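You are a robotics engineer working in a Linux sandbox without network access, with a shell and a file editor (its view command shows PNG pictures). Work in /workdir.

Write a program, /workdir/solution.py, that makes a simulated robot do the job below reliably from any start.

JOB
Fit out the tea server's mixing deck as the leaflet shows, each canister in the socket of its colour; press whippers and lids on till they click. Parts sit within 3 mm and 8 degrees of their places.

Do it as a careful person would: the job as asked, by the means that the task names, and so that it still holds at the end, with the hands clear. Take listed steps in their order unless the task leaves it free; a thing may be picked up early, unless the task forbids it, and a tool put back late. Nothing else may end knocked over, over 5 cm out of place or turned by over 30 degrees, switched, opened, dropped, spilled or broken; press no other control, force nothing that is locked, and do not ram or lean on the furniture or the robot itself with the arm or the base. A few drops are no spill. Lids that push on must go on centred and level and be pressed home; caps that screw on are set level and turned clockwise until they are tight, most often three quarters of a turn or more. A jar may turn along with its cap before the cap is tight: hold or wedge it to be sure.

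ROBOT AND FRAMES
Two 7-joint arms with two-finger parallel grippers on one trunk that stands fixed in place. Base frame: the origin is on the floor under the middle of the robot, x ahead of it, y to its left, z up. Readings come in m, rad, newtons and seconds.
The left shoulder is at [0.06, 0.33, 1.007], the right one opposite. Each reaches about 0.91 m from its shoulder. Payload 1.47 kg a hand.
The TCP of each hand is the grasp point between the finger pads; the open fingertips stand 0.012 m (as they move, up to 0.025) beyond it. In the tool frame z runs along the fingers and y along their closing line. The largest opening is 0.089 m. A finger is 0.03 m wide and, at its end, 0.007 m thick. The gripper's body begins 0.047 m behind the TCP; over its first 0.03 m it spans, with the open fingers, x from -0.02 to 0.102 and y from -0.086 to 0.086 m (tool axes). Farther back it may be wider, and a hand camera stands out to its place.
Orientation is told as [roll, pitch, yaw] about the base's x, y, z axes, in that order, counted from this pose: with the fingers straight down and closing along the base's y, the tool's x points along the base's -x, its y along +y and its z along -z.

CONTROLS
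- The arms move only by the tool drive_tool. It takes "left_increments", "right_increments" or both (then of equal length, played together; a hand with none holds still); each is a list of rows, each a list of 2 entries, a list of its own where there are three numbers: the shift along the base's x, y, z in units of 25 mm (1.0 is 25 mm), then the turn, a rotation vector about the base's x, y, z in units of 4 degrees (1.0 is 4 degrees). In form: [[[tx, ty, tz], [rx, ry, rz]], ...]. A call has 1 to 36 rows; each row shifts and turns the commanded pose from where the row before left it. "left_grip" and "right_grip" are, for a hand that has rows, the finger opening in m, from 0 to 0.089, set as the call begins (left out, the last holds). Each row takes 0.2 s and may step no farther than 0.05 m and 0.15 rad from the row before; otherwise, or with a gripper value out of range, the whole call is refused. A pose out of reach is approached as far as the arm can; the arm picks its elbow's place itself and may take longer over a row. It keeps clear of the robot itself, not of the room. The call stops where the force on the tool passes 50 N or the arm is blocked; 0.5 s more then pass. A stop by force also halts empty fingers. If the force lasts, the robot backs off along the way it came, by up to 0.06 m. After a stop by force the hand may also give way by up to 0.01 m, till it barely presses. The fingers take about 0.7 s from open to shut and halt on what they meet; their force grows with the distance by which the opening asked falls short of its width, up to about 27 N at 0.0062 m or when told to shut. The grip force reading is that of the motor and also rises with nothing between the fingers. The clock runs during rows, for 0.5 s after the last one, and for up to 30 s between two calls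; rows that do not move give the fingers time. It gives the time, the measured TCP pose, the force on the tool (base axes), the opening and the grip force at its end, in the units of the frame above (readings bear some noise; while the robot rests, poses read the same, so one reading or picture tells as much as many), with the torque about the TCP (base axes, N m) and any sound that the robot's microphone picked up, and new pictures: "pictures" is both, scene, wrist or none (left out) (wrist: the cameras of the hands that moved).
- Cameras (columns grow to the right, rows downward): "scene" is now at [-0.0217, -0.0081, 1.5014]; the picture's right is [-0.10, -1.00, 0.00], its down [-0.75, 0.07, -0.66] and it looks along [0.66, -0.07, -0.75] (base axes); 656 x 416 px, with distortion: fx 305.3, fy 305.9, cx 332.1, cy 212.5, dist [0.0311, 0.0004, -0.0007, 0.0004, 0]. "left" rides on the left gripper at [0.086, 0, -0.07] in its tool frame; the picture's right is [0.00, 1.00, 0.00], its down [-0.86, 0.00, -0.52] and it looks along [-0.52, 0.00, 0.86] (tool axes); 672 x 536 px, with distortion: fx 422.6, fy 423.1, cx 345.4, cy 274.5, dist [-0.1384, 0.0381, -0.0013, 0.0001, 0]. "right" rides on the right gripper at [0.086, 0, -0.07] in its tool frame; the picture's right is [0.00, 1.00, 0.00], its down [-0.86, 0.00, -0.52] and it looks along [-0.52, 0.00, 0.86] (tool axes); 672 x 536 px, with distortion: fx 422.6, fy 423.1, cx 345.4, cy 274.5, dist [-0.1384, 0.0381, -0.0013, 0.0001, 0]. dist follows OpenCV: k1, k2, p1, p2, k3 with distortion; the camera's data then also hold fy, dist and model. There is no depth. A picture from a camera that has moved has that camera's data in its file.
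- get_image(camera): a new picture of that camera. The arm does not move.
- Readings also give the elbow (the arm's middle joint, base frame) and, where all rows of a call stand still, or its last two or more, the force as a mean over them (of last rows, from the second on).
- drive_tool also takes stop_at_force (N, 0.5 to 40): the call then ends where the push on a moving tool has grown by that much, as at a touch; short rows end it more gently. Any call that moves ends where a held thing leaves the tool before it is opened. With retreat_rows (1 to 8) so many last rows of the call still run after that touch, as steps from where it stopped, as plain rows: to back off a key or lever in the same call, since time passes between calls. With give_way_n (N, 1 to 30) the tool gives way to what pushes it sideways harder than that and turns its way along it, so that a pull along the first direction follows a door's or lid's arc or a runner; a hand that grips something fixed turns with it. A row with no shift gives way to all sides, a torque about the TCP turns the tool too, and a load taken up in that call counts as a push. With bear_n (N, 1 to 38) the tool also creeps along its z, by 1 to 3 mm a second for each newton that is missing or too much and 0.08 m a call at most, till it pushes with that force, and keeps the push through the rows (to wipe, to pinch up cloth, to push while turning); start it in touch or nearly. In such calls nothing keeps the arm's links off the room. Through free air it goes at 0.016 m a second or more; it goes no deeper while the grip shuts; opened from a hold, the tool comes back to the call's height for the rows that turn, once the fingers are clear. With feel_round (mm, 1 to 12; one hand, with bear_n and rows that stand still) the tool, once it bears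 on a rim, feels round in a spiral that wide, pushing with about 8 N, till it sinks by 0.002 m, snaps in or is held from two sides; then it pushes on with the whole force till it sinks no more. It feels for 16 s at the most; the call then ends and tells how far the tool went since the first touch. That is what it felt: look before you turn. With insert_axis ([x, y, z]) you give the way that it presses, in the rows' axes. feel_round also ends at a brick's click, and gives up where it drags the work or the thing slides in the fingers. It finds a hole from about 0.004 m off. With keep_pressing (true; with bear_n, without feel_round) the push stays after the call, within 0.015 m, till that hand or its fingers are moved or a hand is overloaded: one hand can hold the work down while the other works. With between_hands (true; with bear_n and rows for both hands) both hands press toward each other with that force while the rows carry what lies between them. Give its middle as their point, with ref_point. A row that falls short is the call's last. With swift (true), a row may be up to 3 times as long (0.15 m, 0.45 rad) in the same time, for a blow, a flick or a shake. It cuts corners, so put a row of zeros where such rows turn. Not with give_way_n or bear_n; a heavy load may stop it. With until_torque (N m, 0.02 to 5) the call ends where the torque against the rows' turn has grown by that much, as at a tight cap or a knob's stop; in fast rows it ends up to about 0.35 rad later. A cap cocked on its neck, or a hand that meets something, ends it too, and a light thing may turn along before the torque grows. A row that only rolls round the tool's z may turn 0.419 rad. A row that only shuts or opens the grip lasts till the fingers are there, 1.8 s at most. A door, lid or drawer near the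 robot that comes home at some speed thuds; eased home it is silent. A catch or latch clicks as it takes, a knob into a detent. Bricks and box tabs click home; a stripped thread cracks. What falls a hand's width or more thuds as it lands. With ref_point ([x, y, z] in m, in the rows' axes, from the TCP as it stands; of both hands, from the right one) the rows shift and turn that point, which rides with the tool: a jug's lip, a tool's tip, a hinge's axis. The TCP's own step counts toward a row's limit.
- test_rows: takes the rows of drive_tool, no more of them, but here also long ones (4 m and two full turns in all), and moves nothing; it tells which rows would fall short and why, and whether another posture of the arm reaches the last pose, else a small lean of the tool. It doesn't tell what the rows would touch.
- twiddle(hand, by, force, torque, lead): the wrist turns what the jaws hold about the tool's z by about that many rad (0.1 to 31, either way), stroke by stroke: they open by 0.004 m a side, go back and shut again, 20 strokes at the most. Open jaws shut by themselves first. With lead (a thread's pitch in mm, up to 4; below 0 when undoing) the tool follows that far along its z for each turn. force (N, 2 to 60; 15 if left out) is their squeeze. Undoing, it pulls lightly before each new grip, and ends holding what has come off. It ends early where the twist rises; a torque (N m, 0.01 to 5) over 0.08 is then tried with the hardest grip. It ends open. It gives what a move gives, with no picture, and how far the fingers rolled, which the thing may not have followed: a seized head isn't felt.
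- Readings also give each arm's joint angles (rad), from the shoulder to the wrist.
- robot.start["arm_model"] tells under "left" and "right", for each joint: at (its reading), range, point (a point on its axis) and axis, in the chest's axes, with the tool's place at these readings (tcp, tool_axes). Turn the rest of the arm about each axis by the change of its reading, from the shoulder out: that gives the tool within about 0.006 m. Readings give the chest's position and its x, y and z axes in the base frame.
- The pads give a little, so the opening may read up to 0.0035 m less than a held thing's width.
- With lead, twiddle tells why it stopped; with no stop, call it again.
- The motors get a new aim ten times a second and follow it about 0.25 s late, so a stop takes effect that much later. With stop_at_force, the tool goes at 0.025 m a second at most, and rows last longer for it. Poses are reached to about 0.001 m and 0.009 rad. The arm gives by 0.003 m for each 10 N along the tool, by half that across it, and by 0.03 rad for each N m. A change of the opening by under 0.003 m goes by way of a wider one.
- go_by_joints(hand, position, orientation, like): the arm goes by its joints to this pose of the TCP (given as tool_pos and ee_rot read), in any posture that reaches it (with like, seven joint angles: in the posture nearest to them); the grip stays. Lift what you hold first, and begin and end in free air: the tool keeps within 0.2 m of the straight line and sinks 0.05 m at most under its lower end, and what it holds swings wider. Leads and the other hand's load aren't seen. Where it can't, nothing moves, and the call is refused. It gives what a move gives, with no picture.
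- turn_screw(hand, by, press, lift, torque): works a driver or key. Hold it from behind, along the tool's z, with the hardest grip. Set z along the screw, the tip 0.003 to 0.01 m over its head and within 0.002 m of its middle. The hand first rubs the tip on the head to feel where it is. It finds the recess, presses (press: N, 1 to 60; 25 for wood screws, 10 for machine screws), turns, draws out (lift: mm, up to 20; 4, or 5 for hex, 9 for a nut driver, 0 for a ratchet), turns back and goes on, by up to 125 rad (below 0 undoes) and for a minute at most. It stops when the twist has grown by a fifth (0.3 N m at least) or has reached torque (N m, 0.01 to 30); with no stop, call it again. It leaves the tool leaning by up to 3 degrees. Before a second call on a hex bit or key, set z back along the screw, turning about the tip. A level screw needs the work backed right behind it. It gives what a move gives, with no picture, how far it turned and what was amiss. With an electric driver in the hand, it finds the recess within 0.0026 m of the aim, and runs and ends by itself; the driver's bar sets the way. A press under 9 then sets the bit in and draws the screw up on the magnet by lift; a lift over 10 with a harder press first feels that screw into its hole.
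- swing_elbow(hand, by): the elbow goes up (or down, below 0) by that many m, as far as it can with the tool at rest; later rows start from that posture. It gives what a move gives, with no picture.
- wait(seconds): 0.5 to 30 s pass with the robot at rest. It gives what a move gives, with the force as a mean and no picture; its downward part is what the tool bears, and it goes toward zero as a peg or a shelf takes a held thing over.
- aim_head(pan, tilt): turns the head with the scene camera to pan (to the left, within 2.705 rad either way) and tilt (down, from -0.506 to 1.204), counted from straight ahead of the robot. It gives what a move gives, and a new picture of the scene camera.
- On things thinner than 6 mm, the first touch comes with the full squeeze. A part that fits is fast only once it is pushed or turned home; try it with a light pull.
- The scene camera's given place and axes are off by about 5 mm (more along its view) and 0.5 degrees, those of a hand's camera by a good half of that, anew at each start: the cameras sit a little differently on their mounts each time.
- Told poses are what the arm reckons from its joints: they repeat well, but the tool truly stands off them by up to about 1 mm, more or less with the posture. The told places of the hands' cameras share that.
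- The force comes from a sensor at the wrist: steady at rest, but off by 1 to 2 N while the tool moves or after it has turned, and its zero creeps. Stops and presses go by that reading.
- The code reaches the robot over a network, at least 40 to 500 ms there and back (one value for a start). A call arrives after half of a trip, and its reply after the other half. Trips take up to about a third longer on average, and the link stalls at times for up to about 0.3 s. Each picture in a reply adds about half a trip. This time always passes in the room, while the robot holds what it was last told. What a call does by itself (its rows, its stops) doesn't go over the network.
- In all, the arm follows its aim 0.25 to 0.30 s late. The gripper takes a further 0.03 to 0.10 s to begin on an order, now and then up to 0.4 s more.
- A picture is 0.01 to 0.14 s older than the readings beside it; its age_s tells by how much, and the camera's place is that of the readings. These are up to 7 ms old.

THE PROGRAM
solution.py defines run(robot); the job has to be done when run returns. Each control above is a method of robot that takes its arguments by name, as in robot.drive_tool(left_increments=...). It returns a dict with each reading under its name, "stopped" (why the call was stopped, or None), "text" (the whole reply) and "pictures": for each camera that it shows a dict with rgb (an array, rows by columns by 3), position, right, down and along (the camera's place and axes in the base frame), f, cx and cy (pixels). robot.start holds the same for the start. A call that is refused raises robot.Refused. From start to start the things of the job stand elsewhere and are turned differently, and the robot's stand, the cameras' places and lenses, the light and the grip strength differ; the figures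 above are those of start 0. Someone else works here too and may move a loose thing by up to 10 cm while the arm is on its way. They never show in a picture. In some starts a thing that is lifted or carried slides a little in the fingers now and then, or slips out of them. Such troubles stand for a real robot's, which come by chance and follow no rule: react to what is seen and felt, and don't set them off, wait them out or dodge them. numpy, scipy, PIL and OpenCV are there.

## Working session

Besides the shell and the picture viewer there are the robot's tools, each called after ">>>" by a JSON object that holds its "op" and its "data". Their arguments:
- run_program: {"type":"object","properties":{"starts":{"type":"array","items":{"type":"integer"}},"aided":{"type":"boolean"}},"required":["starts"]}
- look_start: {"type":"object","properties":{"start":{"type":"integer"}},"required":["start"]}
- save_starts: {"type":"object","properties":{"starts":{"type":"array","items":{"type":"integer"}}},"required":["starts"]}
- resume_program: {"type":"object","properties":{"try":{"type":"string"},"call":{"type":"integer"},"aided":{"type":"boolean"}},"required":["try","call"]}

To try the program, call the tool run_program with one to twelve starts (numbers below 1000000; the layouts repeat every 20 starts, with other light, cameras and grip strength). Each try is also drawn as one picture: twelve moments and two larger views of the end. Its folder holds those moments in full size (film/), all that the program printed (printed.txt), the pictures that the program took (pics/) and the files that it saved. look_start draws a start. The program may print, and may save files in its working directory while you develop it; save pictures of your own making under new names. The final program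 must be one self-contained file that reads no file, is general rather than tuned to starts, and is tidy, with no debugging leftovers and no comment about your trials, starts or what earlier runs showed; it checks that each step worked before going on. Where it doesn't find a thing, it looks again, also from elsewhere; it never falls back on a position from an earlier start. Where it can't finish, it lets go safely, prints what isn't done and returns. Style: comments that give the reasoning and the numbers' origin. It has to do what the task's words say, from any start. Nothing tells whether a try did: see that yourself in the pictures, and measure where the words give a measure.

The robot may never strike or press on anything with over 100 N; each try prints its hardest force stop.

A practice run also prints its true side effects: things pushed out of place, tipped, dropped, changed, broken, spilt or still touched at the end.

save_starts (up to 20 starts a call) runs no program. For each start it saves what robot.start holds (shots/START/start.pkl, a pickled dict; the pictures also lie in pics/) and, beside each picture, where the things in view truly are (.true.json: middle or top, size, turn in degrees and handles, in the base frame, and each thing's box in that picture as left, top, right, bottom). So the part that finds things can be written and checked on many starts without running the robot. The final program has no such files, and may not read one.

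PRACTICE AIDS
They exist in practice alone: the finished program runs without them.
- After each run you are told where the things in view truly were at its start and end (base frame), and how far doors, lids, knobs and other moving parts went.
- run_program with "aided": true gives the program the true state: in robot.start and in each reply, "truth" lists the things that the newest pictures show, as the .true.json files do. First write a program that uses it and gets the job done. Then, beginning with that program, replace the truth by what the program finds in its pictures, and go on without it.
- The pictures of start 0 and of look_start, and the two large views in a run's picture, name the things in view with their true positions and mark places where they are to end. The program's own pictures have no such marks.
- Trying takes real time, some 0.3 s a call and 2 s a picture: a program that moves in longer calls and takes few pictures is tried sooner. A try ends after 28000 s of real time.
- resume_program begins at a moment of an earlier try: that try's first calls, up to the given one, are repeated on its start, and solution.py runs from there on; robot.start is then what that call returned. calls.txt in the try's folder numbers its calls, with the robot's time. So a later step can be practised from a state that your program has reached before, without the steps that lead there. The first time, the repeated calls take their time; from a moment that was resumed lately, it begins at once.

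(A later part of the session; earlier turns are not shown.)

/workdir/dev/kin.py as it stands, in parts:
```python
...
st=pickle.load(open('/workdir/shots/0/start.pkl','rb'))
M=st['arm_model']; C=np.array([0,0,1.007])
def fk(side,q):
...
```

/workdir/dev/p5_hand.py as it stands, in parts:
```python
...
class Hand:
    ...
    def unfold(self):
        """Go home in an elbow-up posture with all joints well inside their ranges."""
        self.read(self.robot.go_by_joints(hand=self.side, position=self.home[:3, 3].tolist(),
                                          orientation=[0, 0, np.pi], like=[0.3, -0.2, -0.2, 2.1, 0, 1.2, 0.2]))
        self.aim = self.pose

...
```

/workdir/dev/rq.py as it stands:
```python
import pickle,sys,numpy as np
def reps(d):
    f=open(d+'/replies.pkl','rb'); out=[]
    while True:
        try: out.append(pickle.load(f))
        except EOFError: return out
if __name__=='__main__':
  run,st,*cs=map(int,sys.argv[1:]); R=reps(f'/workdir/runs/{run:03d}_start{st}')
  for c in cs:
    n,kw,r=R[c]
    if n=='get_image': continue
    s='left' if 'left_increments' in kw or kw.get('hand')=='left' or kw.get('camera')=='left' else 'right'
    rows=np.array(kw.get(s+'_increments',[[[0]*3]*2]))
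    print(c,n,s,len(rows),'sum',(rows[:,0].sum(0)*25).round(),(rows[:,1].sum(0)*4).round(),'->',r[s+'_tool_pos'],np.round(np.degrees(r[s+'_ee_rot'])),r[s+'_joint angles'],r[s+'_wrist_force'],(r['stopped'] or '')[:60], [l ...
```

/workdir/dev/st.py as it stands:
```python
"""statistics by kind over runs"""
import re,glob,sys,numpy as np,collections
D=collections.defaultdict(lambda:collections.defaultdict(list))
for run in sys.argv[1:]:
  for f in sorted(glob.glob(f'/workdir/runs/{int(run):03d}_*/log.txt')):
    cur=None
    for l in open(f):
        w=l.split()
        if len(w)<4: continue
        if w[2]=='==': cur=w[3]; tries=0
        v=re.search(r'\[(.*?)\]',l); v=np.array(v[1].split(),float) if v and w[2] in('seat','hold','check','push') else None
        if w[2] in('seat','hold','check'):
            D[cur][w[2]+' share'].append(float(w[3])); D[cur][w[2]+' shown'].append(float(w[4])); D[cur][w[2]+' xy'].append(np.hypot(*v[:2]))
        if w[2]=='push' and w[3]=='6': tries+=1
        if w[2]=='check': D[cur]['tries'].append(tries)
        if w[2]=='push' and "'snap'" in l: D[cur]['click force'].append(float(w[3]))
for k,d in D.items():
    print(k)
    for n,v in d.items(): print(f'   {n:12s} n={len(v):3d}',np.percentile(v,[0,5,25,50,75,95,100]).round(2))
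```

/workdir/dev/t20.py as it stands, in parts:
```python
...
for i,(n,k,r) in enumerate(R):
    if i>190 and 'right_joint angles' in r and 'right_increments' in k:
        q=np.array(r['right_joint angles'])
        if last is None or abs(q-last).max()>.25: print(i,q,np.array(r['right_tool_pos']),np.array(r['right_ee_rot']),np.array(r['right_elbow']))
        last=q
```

>>> {"op": "run_program", "data": {"starts": [34,35,36,37,38,39,47,49], "aided": true}}

```text
start 34: the program ran to its end; ended at 1109 s after 382 calls; force stops 0; side effects: none; picture: runs/015_start34/film.png
truly, at the start (base frame, m): mixing deck middle [0.687, -0.032, 0.77], turned -90.0 degrees; mixing bowl middle [0.566, -0.203, 0.767], turned -90.0 degrees; blue funnel middle [0.659, -0.204, 0.76], turned -90.0 degrees; green canister middle [0.588, 0.219, 0.791], turned -90.0 degrees; mixing bowl middle [0.565, -0.285, 0.767], turned -90.0 degrees; blue funnel middle [0.658, -0.286, 0.76], turned -90.0 degrees; brown canister middle [0.588, 0.301, 0.791], turned -90.0 degrees; mixing bowl middle [0.565, -0.367, 0.767], turned -90.0 degrees; blue funnel middle [0.658, -0.368, 0.76], turned -90.0 degrees; red canister middle [0.587, 0.137, 0.791], turned -90.0 degrees; yellow whipper middle [0.73, -0.204, 0.769], turned -90.0 degrees; canister lid middle [0.723, 0.136, 0.758], turned -90.0 degrees; yellow whipper middle [0.729, -0.286, 0.769], turned -90.0 degrees; canister lid middle [0.723, 0.218, 0.758], turned -90.0 degrees; yellow whipper middle [0.729, -0.368, 0.769], turned -90.0 degrees; canister lid middle [0.724, 0.3, 0.758], turned -90.0 degrees
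truly, at the end (base frame, m): mixing deck middle [0.687, -0.032, 0.77], turned -90.0 degrees; mixing bowl middle [0.642, 0.046, 0.787], turned -90.0 degrees; blue funnel middle [0.651, 0.046, 0.808], turned -110.0 degrees; green canister middle [0.588, 0.219, 0.791], turned -90.0 degrees; mixing bowl middle [0.642, -0.032, 0.787], turned -90.0 degrees; blue funnel middle [0.65, -0.031, 0.808], turned -92.0 degrees; brown canister middle [0.588, 0.301, 0.791], turned -90.0 degrees; mixing bowl middle [0.641, -0.11, 0.787], turned -91.0 degrees; blue funnel middle [0.65, -0.111, 0.808], turned -91.0 degrees; red canister middle [0.628, -0.318, 0.791], turned 90.0 degrees; yellow whipper middle [0.651, 0.046, 0.795], turned -90.0 degrees; canister lid middle [0.723, 0.136, 0.758], turned -90.0 degrees; yellow whipper middle [0.65, -0.032, 0.795], turned -90.0 degrees; canister lid middle [0.723, 0.218, 0.758], turned -90.0 degrees; yellow whipper middle [0.65, -0.11, 0.795], turned -68.0 degrees; canister lid middle [0.724, 0.3, 0.758], turned -90.0 degrees
Trouble: the bowl slipped out of the right hand
Trouble: the whipper slipped out of the right hand
Trouble: the funnel slipped out of the right hand
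Trouble: the canister slipped out of the right hand
Trouble: there is no way to take hold of the canister
Trouble: there is no way to take hold of the canister
Trouble: there is no way to take hold of the canister
Trouble: there is no way to take hold of the canister
Trouble: there is no way to take hold of the canister
Trouble: there is no way to take hold of the canister
Trouble: there is no way to take hold of the canister
Trouble: there is no way to take hold of the canister
Trouble: there is no way to take hold of the canister
Trouble: there is no way to take hold of the canister
Trouble: there is no way to take hold of the canister
Trouble: there is no way to take hold of the canister
Trouble: there is no way to take hold of the canister
Trouble: there is no way to take hold of the canister
Trouble: there is no way to take hold of the canister
Trouble: there is no way to take hold of the canister
Trouble: there is no way to take hold of the canister
Stopped: too much has gone wrong
Not done (counted from the left): canister 3, canister 2, canister 1, lid 3, lid 2, lid 1

start 35: the program ran to its end; ended at 1139 s after 484 calls; force stops 0; side effects: none; picture: runs/015_start35/film.png
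truly, at the start (base frame, m): mixing deck middle [0.683, -0.037, 0.77], turned -91.0 degrees; mixing bowl middle [0.56, -0.207, 0.767], turned -91.0 degrees; blue funnel middle [0.653, -0.208, 0.76], turned -91.0 degrees; green canister middle [0.586, 0.215, 0.791], turned -91.0 degrees; mixing bowl middle [0.558, -0.289, 0.767], turned -91.0 degrees; blue funnel middle [0.651, -0.29, 0.76], turned -91.0 degrees; brown canister middle [0.588, 0.297, 0.791], turned -91.0 degrees; mixing bowl middle [0.557, -0.371, 0.767], turned -91.0 degrees; blue funnel middle [0.65, -0.372, 0.76], turned -91.0 degrees; red canister middle [0.585, 0.133, 0.791], turned -91.0 degrees; yellow whipper middle [0.724, -0.209, 0.769], turned -91.0 degrees; canister lid middle [0.721, 0.131, 0.758], turned -91.0 degrees; yellow whipper middle [0.722, -0.291, 0.769], turned -91.0 degrees; canister lid middle [0.722, 0.213, 0.758], turned -91.0 degrees; yellow whipper middle [0.721, -0.373, 0.769], turned -91.0 degrees; canister lid middle [0.723, 0.295, 0.758], turned -91.0 degrees
truly, at the end (base frame, m): mixing deck middle [0.683, -0.036, 0.77], turned -91.0 degrees; mixing bowl middle [0.639, 0.042, 0.787], turned -91.0 degrees; blue funnel middle [0.649, 0.042, 0.808], turned 56.0 degrees; green canister middle [0.701, 0.041, 0.811], turned -91.0 degrees; mixing bowl middle [0.638, -0.036, 0.787], turned -91.0 degrees; blue funnel middle [0.647, -0.035, 0.808], turned -91.0 degrees; brown canister middle [0.7, -0.036, 0.811], turned -92.0 degrees; mixing bowl middle [0.636, -0.114, 0.787], turned -90.0 degrees; blue funnel middle [0.645, -0.115, 0.808], turned -89.0 degrees; red canister middle [0.699, -0.115, 0.811], turned -91.0 degrees; yellow whipper middle [0.648, 0.042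, 0.795], turned 31.0 degrees; canister lid middle [0.727, 0.041, 0.854], turned -90.0 degrees; yellow whipper middle [0.646, -0.036, 0.795], turned -91.0 degrees; canister lid middle [0.725, -0.036, 0.854], turned -91.0 degrees; yellow whipper middle [0.645, -0.114, 0.795], turned -92.0 degrees; canister lid middle [0.725, -0.116, 0.854], turned -91.0 degrees
Trouble: the bowl slipped out of the right hand
Trouble: the whipper slipped out of the right hand
Trouble: the funnel slipped out of the right hand
Trouble: the funnel is no longer where it was
Trouble: the lid slipped out of the left hand
All parts are fitted.

start 36: the program ran to its end; ended at 977 s after 374 calls; force stops 0; side effects: none; picture: runs/015_start36/film.png
truly, at the start (base frame, m): mixing deck middle [0.686, -0.004, 0.77], turned -90.0 degrees; mixing bowl middle [0.565, -0.175, 0.767], turned -90.0 degrees; blue funnel middle [0.658, -0.176, 0.76], turned -90.0 degrees; green canister middle [0.587, 0.247, 0.791], turned -90.0 degrees; mixing bowl middle [0.564, -0.257, 0.767], turned -90.0 degrees; blue funnel middle [0.657, -0.258, 0.76], turned -90.0 degrees; brown canister middle [0.587, 0.329, 0.791], turned -90.0 degrees; mixing bowl middle [0.564, -0.339, 0.767], turned -90.0 degrees; blue funnel middle [0.657, -0.34, 0.76], turned -90.0 degrees; red canister middle [0.587, 0.165, 0.791], turned -90.0 degrees; yellow whipper middle [0.729, -0.176, 0.769], turned -90.0 degrees; canister lid middle [0.722, 0.164, 0.758], turned -90.0 degrees; yellow whipper middle [0.728, -0.258, 0.769], turned -90.0 degrees; canister lid middle [0.723, 0.246, 0.758], turned -90.0 degrees; yellow whipper middle [0.728, -0.34, 0.769], turned -90.0 degrees; canister lid middle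 [0.723, 0.328, 0.758], turned -90.0 degrees
truly, at the end (base frame, m): mixing deck middle [0.686, -0.004, 0.77], turned -90.0 degrees; mixing bowl middle [0.641, 0.075, 0.787], turned -90.0 degrees; blue funnel middle [0.651, 0.074, 0.808], turned -92.0 degrees; green canister middle [0.703, 0.075, 0.811], turned -90.0 degrees; mixing bowl middle [0.641, -0.003, 0.787], turned -90.0 degrees; blue funnel middle [0.649, -0.002, 0.808], turned -61.0 degrees; brown canister middle [0.703, -0.004, 0.811], turned -90.0 degrees; mixing bowl middle [0.64, -0.082, 0.787], turned -90.0 degrees; blue funnel middle [0.649, -0.082, 0.808], turned -91.0 degrees; red canister middle [0.703, -0.082, 0.811], turned -90.0 degrees; yellow whipper middle [0.65, 0.074, 0.795], turned -90.0 degrees; canister lid middle [0.728, 0.075, 0.854], turned -90.0 degrees; yellow whipper middle [0.649, -0.004, 0.795], turned -90.0 degrees; canister lid middle [0.728, -0.082, 0.854], turned -90.0 degrees; yellow whipper middle [0.649, -0.082, 0.795], turned -84.0 degrees; canister lid middle [0.729, -0.005, 0.854], turned -90.0 degrees
Trouble: the bowl slipped out of the right hand
Trouble: the whipper slipped out of the right hand
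Trouble: the funnel slipped out of the right hand
Trouble: the lid slipped out of the left hand
All parts are fitted.

start 37: the program ran to its end; ended at 1019 s after 427 calls; force stops 0; side effects: none; picture: runs/015_start37/film.png
truly, at the start (base frame, m): mixing deck middle [0.695, -0.03, 0.77], turned -90.0 degrees; mixing bowl middle [0.574, -0.202, 0.767], turned -90.0 degrees; blue funnel middle [0.667, -0.202, 0.76], turned -90.0 degrees; green canister middle [0.594, 0.22, 0.791], turned -90.0 degrees; mixing bowl middle [0.574, -0.284, 0.767], turned -90.0 degrees; blue funnel middle [0.667, -0.284, 0.76], turned -90.0 degrees; brown canister middle [0.594, 0.302, 0.791], turned -90.0 degrees; mixing bowl middle [0.574, -0.366, 0.767], turned -90.0 degrees; blue funnel middle [0.667, -0.366, 0.76], turned -90.0 degrees; red canister middle [0.594, 0.138, 0.791], turned -90.0 degrees; yellow whipper middle [0.738, -0.202, 0.769], turned -90.0 degrees; canister lid middle [0.73, 0.138, 0.758], turned -90.0 degrees; yellow whipper middle [0.738, -0.284, 0.769], turned -90.0 degrees; canister lid middle [0.73, 0.22, 0.758], turned -90.0 degrees; yellow whipper middle [0.738, -0.366, 0.769], turned -90.0 degrees; canister lid middle [0.73, 0.302, 0.758], turned -90.0 degrees
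truly, at the end (base frame, m): mixing deck middle [0.695, -0.03, 0.77], turned -90.0 degrees; mixing bowl middle [0.65, -0.108, 0.787], turned -91.0 degrees; blue funnel middle [0.658, 0.048, 0.808], turned -90.0 degrees; green canister middle [0.712, 0.048, 0.811], turned -90.0 degrees; mixing bowl middle [0.649, 0.048, 0.787], turned -89.0 degrees; blue funnel middle [0.657, -0.03, 0.808], turned -90.0 degrees; brown canister middle [0.712, -0.029, 0.811], turned -90.0 degrees; mixing bowl middle [0.649, -0.03, 0.787], turned -90.0 degrees; blue funnel middle [0.659, -0.107, 0.808], turned -92.0 degrees; red canister middle [0.712, -0.108, 0.811], turned -90.0 degrees; yellow whipper middle [0.658, 0.048, 0.795], turned -90.0 degrees; canister lid middle [0.738, 0.048, 0.854], turned -90.0 degrees; yellow whipper middle [0.658, -0.03, 0.795], turned -81.0 degrees; canister lid middle [0.737, -0.108, 0.854], turned -90.0 degrees; yellow whipper middle [0.658, -0.108, 0.795], turned 19.0 degrees; canister lid middle [0.738, -0.029, 0.854], turned -90.0 degrees
Trouble: the bowl slipped out of the right hand
Trouble: the whipper slipped out of the right hand
Trouble: the whipper slipped out of the right hand
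Trouble: the canister slipped out of the right hand
Trouble: the canister slipped out of the left hand
Trouble: the lid slipped out of the left hand
All parts are fitted.

start 38: the program ran to its end; ended at 944 s after 407 calls; force stops 0; side effects: none; picture: runs/015_start38/film.png
truly, at the start (base frame, m): mixing deck middle [0.687, -0.032, 0.77], turned -89.0 degrees; mixing bowl middle [0.57, -0.207, 0.767], turned -89.0 degrees; blue funnel middle [0.663, -0.204, 0.76], turned -89.0 degrees; green canister middle [0.581, 0.216, 0.791], turned -89.0 degrees; mixing bowl middle [0.572, -0.289, 0.767], turned -89.0 degrees; blue funnel middle [0.665, -0.286, 0.76], turned -89.0 degrees; brown canister middle [0.579, 0.298, 0.791], turned -89.0 degrees; mixing bowl middle [0.574, -0.371, 0.767], turned -89.0 degrees; blue funnel middle [0.667, -0.368, 0.76], turned -89.0 degrees; red canister middle [0.583, 0.134, 0.791], turned -89.0 degrees; yellow whipper middle [0.734, -0.203, 0.769], turned -89.0 degrees; canister lid middle [0.718, 0.137, 0.758], turned -89.0 degrees; yellow whipper middle [0.736, -0.285, 0.769], turned -89.0 degrees; canister lid middle [0.716, 0.219, 0.758], turned -89.0 degrees; yellow whipper middle [0.738, -0.367, 0.769], turned -89.0 degrees; canister lid middle [0.714, 0.301, 0.758], turned -89.0 degrees
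truly, at the end (base frame, m): mixing deck middle [0.687, -0.032, 0.77], turned -89.0 degrees; mixing bowl middle [0.64, 0.045, 0.787], turned -89.0 degrees; blue funnel middle [0.649, 0.045, 0.808], turned -122.0 degrees; green canister middle [0.702, 0.046, 0.811], turned -89.0 degrees; mixing bowl middle [0.642, -0.033, 0.787], turned -88.0 degrees; blue funnel middle [0.652, -0.033, 0.808], turned -87.0 degrees; brown canister middle [0.704, -0.031, 0.811], turned -89.0 degrees; mixing bowl middle [0.644, -0.111, 0.787], turned -88.0 degrees; blue funnel middle [0.653, -0.112, 0.808], turned -88.0 degrees; red canister middle [0.706, -0.11, 0.811], turned -88.0 degrees; yellow whipper middle [0.649, 0.045, 0.795], turned 167.0 degrees; canister lid middle [0.728, 0.047, 0.854], turned -89.0 degrees; yellow whipper middle [0.65, -0.033, 0.795], turned -88.0 degrees; canister lid middle [0.732, -0.109, 0.854], turned -88.0 degrees; yellow whipper middle [0.652, -0.111, 0.795], turned -87.0 degrees; canister lid middle [0.73, -0.031, 0.854], turned -89.0 degrees
Trouble: the bowl slipped out of the right hand
Trouble: the whipper slipped out of the right hand
Trouble: the right hand did not get there (stopped in row 12 (right hand): the force on the tool changed by as much as was asked; the commanded pose now lies on the row's line, as far along as the tool got)
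Trouble: the funnel slipped out of the right hand
Trouble: the lid slipped out of the left hand
All parts are fitted.

start 39: the program ran to its end; ended at 485 s after 224 calls; force stops 0; side effects: none; picture: runs/015_start39/film.png
truly, at the start (base frame, m): mixing deck middle [0.691, -0.072, 0.77], turned -90.0 degrees; mixing bowl middle [0.57, -0.244, 0.767], turned -90.0 degrees; blue funnel middle [0.663, -0.244, 0.76], turned -90.0 degrees; green canister middle [0.59, 0.178, 0.791], turned -90.0 degrees; mixing bowl middle [0.57, -0.326, 0.767], turned -90.0 degrees; blue funnel middle [0.663, -0.326, 0.76], turned -90.0 degrees; brown canister middle [0.59, 0.26, 0.791], turned -90.0 degrees; mixing bowl middle [0.57, -0.408, 0.767], turned -90.0 degrees; blue funnel middle [0.663, -0.408, 0.76], turned -90.0 degrees; red canister middle [0.59, 0.096, 0.791], turned -90.0 degrees; yellow whipper middle [0.734, -0.244, 0.769], turned -90.0 degrees; canister lid middle [0.726, 0.096, 0.758], turned -90.0 degrees; yellow whipper middle [0.734, -0.326, 0.769], turned -90.0 degrees; canister lid middle [0.726, 0.178, 0.758], turned -90.0 degrees; yellow whipper middle [0.734, -0.408, 0.769], turned -90.0 degrees; canister lid middle [0.726, 0.26, 0.758], turned -90.0 degrees
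truly, at the end (base frame, m): mixing deck middle [0.691, -0.072, 0.77], turned -90.0 degrees; mixing bowl middle [0.645, 0.007, 0.787], turned -90.0 degrees; blue funnel middle [0.655, 0.007, 0.808], turned -91.0 degrees; green canister middle [0.59, 0.178, 0.791], turned -90.0 degrees; mixing bowl middle [0.645, -0.071, 0.787], turned -91.0 degrees; blue funnel middle [0.643, -0.246, 0.76], turned 64.0 degrees; brown canister middle [0.59, 0.26, 0.791], turned -90.0 degrees; mixing bowl middle [0.646, -0.15, 0.787], turned -90.0 degrees; blue funnel middle [0.663, -0.408, 0.76], turned -90.0 degrees; red canister middle [0.59, 0.096, 0.791], turned -90.0 degrees; yellow whipper middle [0.654, 0.006, 0.795], turned -90.0 degrees; canister lid middle [0.726, 0.096, 0.758], turned -90.0 degrees; yellow whipper middle [0.654, -0.072, 0.795], turned -90.0 degrees; canister lid middle [0.726, 0.178, 0.758], turned -90.0 degrees; yellow whipper middle [0.654, -0.15, 0.795], turned -90.0 degrees; canister lid middle [0.726, 0.26, 0.758], turned -90.0 degrees
Trouble: the bowl slipped out of the right hand
Trouble: the whipper slipped out of the right hand
Trouble: the funnel slipped out of the right hand
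Stopped: it found no way there; nothing moved
Not done (counted from the left): funnel 2, funnel 3, canister 3, canister 2, canister 1, lid 3, lid 2, lid 1

start 47: the program ran to its end; ended at 937 s after 365 calls; force stops 0; side effects: none; picture: runs/015_start47/film.png
truly, at the start (base frame, m): mixing deck middle [0.689, -0.049, 0.77], turned -90.0 degrees; mixing bowl middle [0.568, -0.221, 0.767], turned -90.0 degrees; blue funnel middle [0.661, -0.221, 0.76], turned -90.0 degrees; green canister middle [0.588, 0.201, 0.791], turned -90.0 degrees; mixing bowl middle [0.568, -0.303, 0.767], turned -90.0 degrees; blue funnel middle [0.661, -0.303, 0.76], turned -90.0 degrees; brown canister middle [0.588, 0.283, 0.791], turned -90.0 degrees; mixing bowl middle [0.568, -0.385, 0.767], turned -90.0 degrees; blue funnel middle [0.661, -0.385, 0.76], turned -90.0 degrees; red canister middle [0.588, 0.119, 0.791], turned -90.0 degrees; yellow whipper middle [0.732, -0.221, 0.769], turned -90.0 degrees; canister lid middle [0.724, 0.119, 0.758], turned -90.0 degrees; yellow whipper middle [0.732, -0.303, 0.769], turned -90.0 degrees; canister lid middle [0.724, 0.201, 0.758], turned -90.0 degrees; yellow whipper middle [0.732, -0.385, 0.769], turned -90.0 degrees; canister lid middle [0.724, 0.283, 0.758], turned -90.0 degrees
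truly, at the end (base frame, m): mixing deck middle [0.689, -0.049, 0.77], turned -90.0 degrees; mixing bowl middle [0.643, -0.126, 0.787], turned -90.0 degrees; blue funnel middle [0.651, 0.028, 0.808], turned -91.0 degrees; green canister middle [0.706, 0.029, 0.811], turned -90.0 degrees; mixing bowl middle [0.643, 0.03, 0.787], turned -90.0 degrees; blue funnel middle [0.652, -0.049, 0.808], turned -107.0 degrees; brown canister middle [0.706, -0.048, 0.811], turned -90.0 degrees; mixing bowl middle [0.643, -0.049, 0.787], turned -91.0 degrees; blue funnel middle [0.652, -0.126, 0.808], turned -91.0 degrees; red canister middle [0.705, -0.126, 0.811], turned -90.0 degrees; canister lid middle [0.732, 0.029, 0.854], turned -90.0 degrees; canister lid middle [0.731, -0.126, 0.854], turned -90.0 degrees; yellow whipper middle [0.652, -0.127, 0.795], turned -90.0 degrees; canister lid middle [0.732, -0.048, 0.854], turned -90.0 degrees
Trouble: the bowl slipped out of the right hand
Trouble: the funnel slipped out of the right hand
Trouble: the canister slipped out of the right hand
Trouble: the lid slipped out of the left hand
All parts are fitted.

start 49: the program ran to its end; ended at 761 s after 345 calls; force stops 0; side effects: none; picture: runs/015_start49/film.png
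truly, at the start (base frame, m): mixing deck middle [0.684, -0.01, 0.77], turned -89.0 degrees; mixing bowl middle [0.565, -0.184, 0.767], turned -89.0 degrees; blue funnel middle [0.658, -0.183, 0.76], turned -89.0 degrees; green canister middle [0.579, 0.238, 0.791], turned -89.0 degrees; mixing bowl middle [0.566, -0.266, 0.767], turned -89.0 degrees; blue funnel middle [0.659, -0.265, 0.76], turned -89.0 degrees; brown canister middle [0.578, 0.32, 0.791], turned -89.0 degrees; mixing bowl middle [0.568, -0.348, 0.767], turned -89.0 degrees; blue funnel middle [0.661, -0.347, 0.76], turned -89.0 degrees; red canister middle [0.581, 0.156, 0.791], turned -89.0 degrees; yellow whipper middle [0.729, -0.181, 0.769], turned -89.0 degrees; canister lid middle [0.716, 0.158, 0.758], turned -89.0 degrees; yellow whipper middle [0.73, -0.263, 0.769], turned -89.0 degrees; canister lid middle [0.715, 0.24, 0.758], turned -89.0 degrees; yellow whipper middle [0.732, -0.345, 0.769], turned -89.0 degrees; canister lid middle [0.714, 0.322, 0.758], turned -89.0 degrees
truly, at the end (base frame, m): mixing deck middle [0.684, -0.01, 0.77], turned -89.0 degrees; mixing bowl middle [0.637, 0.068, 0.787], turned -90.0 degrees; blue funnel middle [0.647, 0.068, 0.808], turned -90.0 degrees; green canister middle [0.7, 0.069, 0.811], turned -89.0 degrees; mixing bowl middle [0.638, -0.011, 0.787], turned -89.0 degrees; blue funnel middle [0.647, -0.011, 0.808], turned -88.0 degrees; brown canister middle [0.701, -0.01, 0.811], turned -89.0 degrees; mixing bowl middle [0.639, -0.089, 0.787], turned -88.0 degrees; blue funnel middle [0.649, -0.088, 0.808], turned -89.0 degrees; red canister middle [0.702, -0.087, 0.811], turned -89.0 degrees; yellow whipper middle [0.646, 0.067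, 0.795], turned -177.0 degrees; canister lid middle [0.725, 0.069, 0.854], turned -89.0 degrees; yellow whipper middle [0.647, -0.011, 0.795], turned -89.0 degrees; canister lid middle [0.727, -0.087, 0.854], turned -89.0 degrees; yellow whipper middle [0.648, -0.089, 0.795], turned -89.0 degrees; canister lid middle [0.726, -0.01, 0.854], turned -89.0 degrees
Trouble: the bowl slipped out of the right hand
Trouble: the whipper slipped out of the right hand
Trouble: the lid slipped out of the left hand
All parts are fitted.
```

```bash
cd /workdir/dev; python3 st.py 15 | sed -n '/^lid/,/tries/p'; tail -5 ../runs/015_start39/log.txt | cut -c1-200; python3 - <<'E'
from rq import *
import glob
R=reps('/workdir/runs/015_start39')
for n,kw,r in R[-12:]:
    if n!='get_image': print(n,r['right_tool_pos'],r['right_joint angles'])
print(R[0][2]['arm_model']['right'])
for d in sorted(glob.glob('/workdir/runs/015_*')):
    R=reps(d)
    for i,(n,kw,r) in enumerate(R):
        if n=='go_by_joints' and i>2:
            s=kw['hand']; print(d[-2:],i,s,np.round(R[i-1][2][s+'_joint angles'],1),np.round(r[s+'_joint angles'],1),round(r['time_s']-R[i-1][2]['time_s'],1))
E
grep -A12 "STAGED canister" ../runs/015_start34/log.txt | grep -v -e " find " -e nose | cut -c1-200
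```

```text
lid
   hold share   n= 19 [0.78 0.88 0.92 0.97 1.   1.   1.  ]
   hold shown   n= 19 [0.73 0.73 0.74 0.74 0.76 0.85 0.86]
   hold xy      n= 19 [0.3  0.51 0.57 0.78 0.86 2.71 2.83]
   seat share   n= 19 [0.95 0.97 0.98 0.99 0.99 1.   1.  ]
   seat shown   n= 19 [0.4  0.41 0.68 0.82 0.84 0.85 0.85]
   seat xy      n= 19 [0.1  0.21 0.42 0.7  0.9  1.18 1.22]
   click force  n= 18 [ 6.  6.  6.  6.  6. 12. 12.]
   check share  n= 18 [0.9  0.93 0.95 0.98 0.99 0.99 1.  ]
   check shown  n= 18 [0.82 0.83 0.84 0.85 0.85 1.   1.  ]
   check xy     n= 18 [0.1  0.1  0.25 0.39 0.7  1.26 1.39]
   tries        n= 18 [1.   1.   1.   1.   1.   1.15 2.  ]
208  463 resight 0.97 0.89 [0.1 0.3 -0.3 -0.0]
209  465 grip 54.00 [0.0 -0.1 0.0]
209  465 STAGED funnel 10 15 False
213  472 TROUBLE the funnel slipped out of the right hand
216  473 find funnel 0.31 [644.3 -242.5 761.9] 0.87 0.88 0.80 <643.3 -244.2 748.5 y-0.0 l0.1>
drive_tool [0.6535, -0.1411, 0.8868] [0.611, 0.496, -0.339, 1.689, 0.14, 0.82, 0.232]
drive_tool [0.6537, -0.1409, 0.8872] [0.611, 0.496, -0.339, 1.688, 0.14, 0.82, 0.234]
drive_tool [0.6544, -0.141, 0.8897] [0.611, 0.494, -0.339, 1.682, 0.14, 0.827, 0.234]
drive_tool [0.6087, -0.1411, 0.9792] [0.808, 0.101, -0.45, 2.063, -0.229, 0.56, 0.532]
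drive_tool [0.5231, -0.2439, 0.9048] [0.585, -0.106, -0.513, 2.491, -2.033, 0.096, 2.053]
drive_tool [0.6439, -0.2439, 0.9047] [2.566, -0.668, -2.187, 1.588, -0.579, 1.189, -0.723]
drive_tool [0.4212, -0.4785, 1.0301] [1.887, 0.426, -2.416, 2.159, 0.29, 1.314, -0.648]
drive_tool [0.4209, -0.4777, 1.0303] [1.887, 0.426, -2.414, 2.159, 0.288, 1.316, -0.646]
drive_tool [0.4211, -0.4787, 1.0304] [1.885, 0.424, -2.414, 2.157, 0.286, 1.314, -0.648]
{'at': [0.73077, -0.12846, -0.2255, 2.08654, -0.03334, 1.17705, -2.62777], 'range': [[-3.05433, 3.05433], [-2.02458, 2.05949], [-3.05433, 3.05433], [-0.05236, 3.15905], [-3.05433, 3.05433], [-1.65806, 3.10669], [-3.05433, 3.05433]], 'point': [[0.06, -0.33, 0.0], [0.06, -0.33, 0.0], [0.0321, -0.355, 0.2906], [0.0777, -0.3299, 0.2971], [0.3795, -0.1603, 0.2385], [0.3795, -0.1603, 0.2385], [0.4459, -0.1226, 0.1417]], 'axis': [[0.0, 0.0, 1.0], [-0.6674, 0.7447, 0.0], [-0.0954, -0.0855, 0.9918], [-0.4854, 0.8739, 0.0286], [0.8031, 0.4585, -0.3804], [-0.4966, 0.868, -0.0021], [0.004, -0.0001, -1.0]], 'slides': [False, False, False, False, False, False, False], 'tcp': [0.4465, -0.1226, -0.0081], 'tool_axes': [[-1.0, -0.0058, -0.004], [-0.0058, 1.0, -0.0002], [0.004, -0.0001, -1.0]]}
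34 61 right [ 1.2 -1.  -1.   2.1 -0.8  1.7  0.3] [ 0.3 -0.4 -0.6  2.2 -0.2  1.3 -0.2] 2.6
34 87 right [ 0.8 -0.6 -0.9  2.1 -0.5  1.4  0. ] [ 0.3 -0.4 -0.6  2.2 -0.2  1.3 -0.2] 1.4
34 302 right [-2.2  0.7  2.1  2.1 -0.6  1.5  0.1] [ 0.3 -0.4 -0.6  2.2 -0.2  1.3 -0.2] 4.2
34 324 right [ 0.8 -0.6 -0.9  2.1 -0.5  1.4  0.1] [ 0.3 -0.4 -0.6  2.2 -0.2  1.3 -0.2] 1.5
34 360 right [ 1.3 -1.1 -1.   2.1 -0.9  1.8  0.4] [ 0.3 -0.4 -0.6  2.2 -0.2  1.3 -0.2] 2.0
35 76 right [ 0.8 -0.6 -0.9  2.1 -0.5  1.4  0. ] [ 0.3 -0.4 -0.6  2.2 -0.2  1.3 -0.2] 1.3
35 98 right [ 0.8 -0.6 -0.9  2.1 -0.5  1.4  0. ] [ 0.3 -0.4 -0.6  2.2 -0.2  1.3 -0.2] 1.4
35 134 right [ 1.  -0.8 -1.   2.1 -0.7  1.5  0.2] [ 0.3 -0.4 -0.6  2.2 -0.2  1.3 -0.2] 1.6
35 164 right [ 0.6  0.7 -1.6  1.6 -2.5 -1.5  2.1] [ 0.3 -0.4 -0.6  2.2 -0.2  1.3 -0.2] 5.1
35 176 right [ 2.   0.4 -2.5  2.2  0.2  1.3 -0.6] [ 0.3 -0.4 -0.6  2.2 -0.2  1.3 -0.2] 2.9
35 184 right [ 0.8 -0.6 -0.9  2.1 -0.5  1.4  0. ] [ 0.3 -0.4 -0.6  2.2 -0.2  1.3 -0.2] 1.4
35 268 right [ 1.9  0.4 -2.4  2.2  0.3  1.3 -0.7] [ 0.3 -0.4 -0.6  2.2 -0.2  1.3 -0.2] 2.9
35 324 right [ 1.1 -0.9 -1.   2.1 -0.7  1.6  0.3] [ 0.3 -0.4 -0.6  2.2 -0.2  1.3 -0.2] 1.9
35 340 left [-0.9 -0.3  0.4  2.2  0.1  1.3 -0.5] [ 0.3 -0.4 -0.6  2.2 -0.2  1.3 -0.2] 2.2
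35 426 left [ 2.   0.4 -2.5  2.2  0.2  1.3 -0.6] [ 0.3 -0.4 -0.6  2.2 -0.2  1.3 -0.2] 3.0
35 434 left [-2.2  0.7  2.1  2.1 -0.6  1.4  0.1] [ 0.3 -0.4 -0.6  2.2 -0.2  1.3 -0.2] 4.5
36 75 right [ 1.9  0.4 -2.4  2.2  0.3  1.3 -0.7] [ 0.3 -0.4 -0.6  2.2 -0.2  1.3 -0.2] 3.6
36 101 right [ 1.8  0.5 -2.3  2.2  0.3  1.3 -0.7] [ 0.3 -0.4 -0.6  2.2 -0.2  1.3 -0.2] 3.2
36 208 right [ 0.3 -0.4 -0.6  2.2 -0.2  1.3 -0.2] [ 0.3 -0.4 -0.6  2.2 -0.2  1.3 -0.2] 1.3
36 218 right [ 1.  -0.8 -1.   2.1 -0.7  1.5  0.2] [ 0.3 -0.4 -0.6  2.2 -0.2  1.3 -0.2] 2.0
36 336 left [ 0.2 -0.4 -0.5  2.2 -0.2  1.3 -0.2] [ 0.3 -0.4 -0.6  2.2 -0.2  1.3 -0.2] 1.2
37 119 right [ 1.  -0.8 -1.   2.1 -0.7  1.5  0.2] [ 0.3 -0.4 -0.6  2.2 -0.2  1.3 -0.2] 1.7
37 144 right [ 0.9 -0.6 -1.   2.1 -0.5  1.4  0.1] [ 0.3 -0.4 -0.6  2.2 -0.2  1.3 -0.2] 1.5
37 154 right [ 1.  -0.8 -1.   2.1 -0.7  1.5  0.2] [ 0.3 -0.4 -0.6  2.2 -0.2  1.3 -0.2] 1.7
37 210 right [ 0.6  0.7 -1.6  1.6 -2.5 -1.5  2.1] [ 0.3 -0.4 -0.6  2.2 -0.2  1.3 -0.2] 4.0
37 326 left [ 2.1  0.4 -2.6  2.2  0.2  1.3 -0.6] [ 0.3 -0.4 -0.6  2.2 -0.2  1.3 -0.2] 3.0
38 76 right [ 0.9 -0.6 -1.   2.1 -0.5  1.4  0.1] [ 0.3 -0.4 -0.6  2.2 -0.2  1.3 -0.2] 1.6
38 112 right [ 2.2  0.3 -2.7  2.2  0.2  1.3 -0.5] [ 0.3 -0.4 -0.6  2.2 -0.2  1.3 -0.2] 3.4
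38 142 right [ 0.8 -0.6 -0.9  2.1 -0.5  1.4  0. ] [ 0.3 -0.4 -0.6  2.2 -0.2  1.3 -0.2] 1.5
38 341 left [-1.2 -0.4  0.7  2.2  0.3  1.3 -0.6] [ 0.3 -0.4 -0.6  2.2 -0.2  1.3 -0.2] 2.6
38 371 left [-1.4 -0.5  0.8  2.2  0.4  1.3 -0.7] [ 0.3 -0.4 -0.6  2.2 -0.2  1.3 -0.2] 3.0
39 76 right [ 1.9  0.4 -2.4  2.2  0.3  1.3 -0.6] [ 0.3 -0.4 -0.6  2.2 -0.2  1.3 -0.2] 3.1
39 110 right [ 0.6  0.7 -1.6  1.7 -2.5 -1.5  2.1] [ 0.3 -0.4 -0.6  2.2 -0.2  1.3 -0.2] 4.3
39 155 right [ 2.2  0.4 -2.6  2.2  0.2  1.3 -0.6] [ 0.3 -0.4 -0.6  2.2 -0.2  1.3 -0.2] 3.2
39 165 right [ 1.  -0.8 -1.   2.1 -0.7  1.5  0.2] [ 0.3 -0.4 -0.6  2.2 -0.2  1.3 -0.2] 1.6
47 52 right [ 1.8  0.5 -2.4  2.2  0.3  1.3 -0.7] [ 0.3 -0.4 -0.6  2.2 -0.2  1.3 -0.2] 3.1
47 80 right [ 1.  -0.8 -1.   2.1 -0.7  1.5  0.2] [ 0.3 -0.4 -0.6  2.2 -0.2  1.3 -0.2] 1.9
47 210 right [-2.6 -0.6  1.6  1.6 -2.5 -1.5  2.2] [ 0.3 -0.4 -0.6  2.2 -0.2  1.3 -0.2] 5.2
49 61 right [ 1.1 -0.9 -1.   2.1 -0.7  1.6  0.3] [ 0.3 -0.4 -0.6  2.2 -0.2  1.3 -0.2] 1.8
49 86 right [ 1.  -0.8 -1.   2.1 -0.7  1.5  0.2] [ 0.3 -0.4 -0.6  2.2 -0.2  1.3 -0.2] 1.6
49 102 right [ 1.1 -1.  -1.   2.1 -0.8  1.6  0.3] [ 0.3 -0.4 -0.6  2.2 -0.2  1.3 -0.2] 1.8
49 122 right [ 1.2 -1.  -1.   2.1 -0.8  1.7  0.3] [ 0.3 -0.4 -0.6  2.2 -0.2  1.3 -0.2] 1.8
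49 128 right [ 1.8  0.5 -2.4  2.2  0.3  1.3 -0.7] [ 0.3 -0.4 -0.6  2.2 -0.2  1.3 -0.2] 2.9
49 146 right [-2.1  0.8  2.1  2.1 -0.6  1.5  0.2] [ 0.3 -0.4 -0.6  2.2 -0.2  1.3 -0.2] 4.0
49 152 right [ 1.8  0.5 -2.3  2.2  0.3  1.3 -0.7] [ 0.3 -0.4 -0.6  2.2 -0.2  1.3 -0.2] 2.8
267  595 STAGED canister 12 19 True
271  604 TROUBLE the canister slipped out of the right hand
283  628 examine [790.2 -1.5 799.3] 4
283  628 TRUE [0.588, 0.219, 0.791] y0 t0 z[0.75, 0.832] [0.588, 0.301, 0.791] y0 t0 z[0.75, 0.832] [0.749, -0.012, 0.834] y17 t90 z[0.78, 0.889]
283  628 fallen canister 0.85 0.66 138.01 <710.7 -24.8 809.0 y-81.4 l90.2> [749.1 -12.6 834.0]
```

```bash
cd /workdir/dev && wc -l p*.py && cat p5_hand.py
```

```text
  251 p1_geometry.py
  191 p2_things.py
  205 p3_view.py
  260 p4_find.py
  162 p5_hand.py
  254 p6_plan.py
  467 p7_job.py
   60 p9_debug.py
 1850 total


# ---------------------------------------------------------------- the hands

class Trouble(Exception):
    """A step did not go as planned; it may be tried again."""


class Stuck(Exception):
    """The job can't go on."""


UPRIGHT = np.diag([1.0, -1.0, -1.0, 1.0])       # fingers down, camera on the far side: the last joint is mid-range
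MAX_GAP = 0.089


def fingertip(gap):
    """How far the fingertips stand beyond the TCP; they swing on 55 mm links."""
    return np.sqrt(55 ** 2 - (gap / MM / 2 - 9) ** 2) * MM - 30 * MM


@lru_cache(maxsize=None)
def gripper_shape(gap_mm, with_body=True):
    half, tip = gap_mm / 2, fingertip(gap_mm * MM) / MM
    # A finger thickens in steps toward its link: half its width, its thickness, and from how far behind the tip.
    steps = ((15, 2.5, 3), (13, 7, 0), (13, 12, 14), (15, 20, 31), (15, 31, 42), (15, 41.5, 52))
    solids = [Solid([-wide, side * half, tip - 68], [wide, side * (half + thick), tip - back])
              for side in (1, -1) for wide, thick, back in steps]
    if with_body:       # palm, housing and camera, as the other hand's camera shows them
        solids += [Solid([-24, -54, -77], [24, 54, -47]), Solid([-58, -62, -200], [45, 62, -75]),
                   Solid([45, -47, -125], [103, 47, -57])]
    return Shape(*solids)


def heading_of(tools):
    """Degrees by which tool poses are turned about the vertical from UPRIGHT."""
    return np.degrees(np.arctan2(tools[..., 0, 1], -tools[..., 1, 1]))


def between(start, goal, share):
    """A pose on the straight way from start to goal that doesn't swing the wrist round the back."""
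    first, last = heading_of(start), heading_of(goal)
    start_level, goal_level = turn(Z, -first) @ start, turn(Z, -last) @ goal
    pose = turn(Z, first + share * (last - first)) @ nudged(start_level, share * twist_to(start_level, goal_level))
    pose[:3, 3] = start[:3, 3] + share * (goal[:3, 3] - start[:3, 3])
    return pose


class Hand:
    STILL = [[0, 0, 0], [0, 0, 0]]

    def __init__(self, robot, side):
        self.robot, self.side = robot, side
        self.shoulder = np.array([0.06, 0.33 if side == "left" else -0.33, 1.007])
        self.home = shift(0.42, 1.45 * self.shoulder[1], 1.03) @ UPRIGHT       # out of the other arm's way
        self.mount = np.eye(4)      # how the camera truly sits, from where it is told to be
        self.part = None            # what the fingers hold,
        self.hold = None            # its pose in the tool's axes,
        self.held_gap = None        # and the opening on it
        self.lost = None            # what slipped out, or was let go without being sure to stand
        self.sounds = []
        self.tried = []             # tool poses that have been tried for the present step
        self.read(robot.start)
        self.aim = self.pose        # the commanded pose, which rows count from

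    def read(self, reply):
        self.stopped = reply["stopped"]
        self.pose = shift(*reply[self.side + "_tool_pos"])
        self.pose[:3, :3] = Rotation.from_euler("xyz", reply[self.side + "_ee_rot"]).as_matrix() * [-1, 1, -1]
        self.force = np.array(reply[self.side + "_wrist_force"])
        self.gap = reply[self.side + "_finger_gap"]
        self.joints = reply[self.side + "_joint angles"]
        if reply.get("heard"):
            self.sounds.append(str(reply["heard"]))
        if self.part:
            self.part.pose = self.pose @ self.hold

    def spare_reach(self, tools):
        """By the arm's model the wrist lies 247 mm behind the TCP, 76 mm off its axis, at most 649 mm out."""
        wrist = tools[..., :3, 3] - 0.247 * tools[..., :3, 2] - self.shoulder
        along = (wrist * tools[..., :3, 2]).sum(-1)
        aside = np.sqrt(np.maximum((wrist ** 2).sum(-1) - along ** 2, 0))
        return 0.649 - np.hypot(along, aside - 0.076)

    def way(self, start, goal, count):
        """Poses from start to goal: the straight way, drawn toward the shoulder where it would leave the arm's reach."""
        poses = np.array([between(start, goal, share) for share in np.linspace(0, 1, count + 1)])
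        spare = self.spare_reach(poses)
        lacking = np.maximum(min(spare[0], spare[-1], 0.015) - spare, 0)
        poses[:, :2, 3] += 1.1 * lacking[:, None] * unit(self.shoulder[:2] - poses[:, :2, 3])
        return poses

    @property
    def is_twisted(self):
        """Near the body the first and third joint can run off against each other, toward the ends of their ranges."""
        return max(abs(self.joints[0] - 0.3), abs(self.joints[2])) > 1.1

    def unfold(self):
        """Go home in an elbow-up posture with all joints well inside their ranges."""
        self.read(self.robot.go_by_joints(hand=self.side, position=self.home[:3, 3].tolist(),
                                          orientation=[0, 0, np.pi], like=[0.3, -0.2, -0.2, 2.1, 0, 1.2, 0.2]))
        self.aim = self.pose

    def drive(self, rows, gap=None, **options):
        if gap is not None:
            options[self.side + "_grip"] = float(np.clip(gap, 0, MAX_GAP))
        for first in range(0, len(rows), 36):
            self.read(self.robot.drive_tool(**{self.side + "_increments": rows[first:first + 36]}, **options))
            if self.part and self.gap < self.held_gap - 4 * MM:
                self.lost, self.part = self.part, None
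                self.aim = self.pose
                raise Trouble(f"the {self.lost.kind.name} slipped out of the {self.side} hand")
            if self.stopped:
                break

    def move(self, *goals, step=0.035, **options):
        """Go straight from goal to goal; tells whether the tool got there."""
        rows, at = [], self.aim
        for goal in goals:
            swing = (abs(heading_of(goal) - heading_of(at))
                     + lean_of(inverse(turn(Z, -heading_of(at)) @ at) @ turn(Z, -heading_of(goal)) @ goal))
            count = int(max(np.linalg.norm(goal[:3, 3] - at[:3, 3]) / step, swing / 7)) + 1
            poses = self.way(at, goal, count)
            twists = [twist_to(a, b) for a, b in zip(poses, poses[1:])]
            rows += [[(twist[:3] / 0.025).tolist(), (np.degrees(twist[3:]) / 4).tolist()] for twist in twists]
            rows.append(self.STILL)     # the arm lags its aim and would cut the corner
            at = goal
        self.drive(rows[:-1], **options)
        loaded = np.linalg.norm(self.force) > 3
        if self.stopped or (self.miss(at) > 4 * MM and not loaded):
            self.aim = self.pose        # a call that ends early takes the commanded pose back to the tool
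            return False
        # The servos end about 0.5 mm off, anew each time, so one reading corrects the aim only by a part.
        self.aim = at if loaded else nudged(at, 0.25 * twist_to(at, self.pose))
        return True

    def go(self, *goals, **options):
        if not self.move(*goals, **options):
            raise Trouble(f"the {self.side} hand did not get there ({self.stopped or 'out of reach'})")

    def rise(self, height):
        return self.move(shift(z=height) @ self.aim, step=0.02)

    def miss(self, goal):
        """How far the tool is from goal; a turn counts as the way of a point 40 mm out."""
        twist = twist_to(self.pose, goal)
        return np.linalg.norm(twist[:3]) + 0.04 * np.linalg.norm(twist[3:])

    def set_gap(self, gap):
        self.drive([self.STILL], gap)

    def bodies(self, tool):
        """The hand and what it holds, with the tool at that pose."""
        return [(gripper_shape(round(self.gap / MM)), tool)] + ([(self.part.kind.shape, tool @ self.hold)] if self.part else [])

    def look(self):
        picture = self.robot.get_image(camera=self.side)["pictures"][self.side]
        fingers = gripper_shape(round(self.gap / MM), with_body=False)
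        # A finger's rounded end shows about 1 mm beyond its measured tip.
        view = View(picture, told_camera(picture) @ self.mount, [(fingers, self.pose @ shift(z=1 * MM))])
        keep_look(self, view)  #DBG
        return view
```

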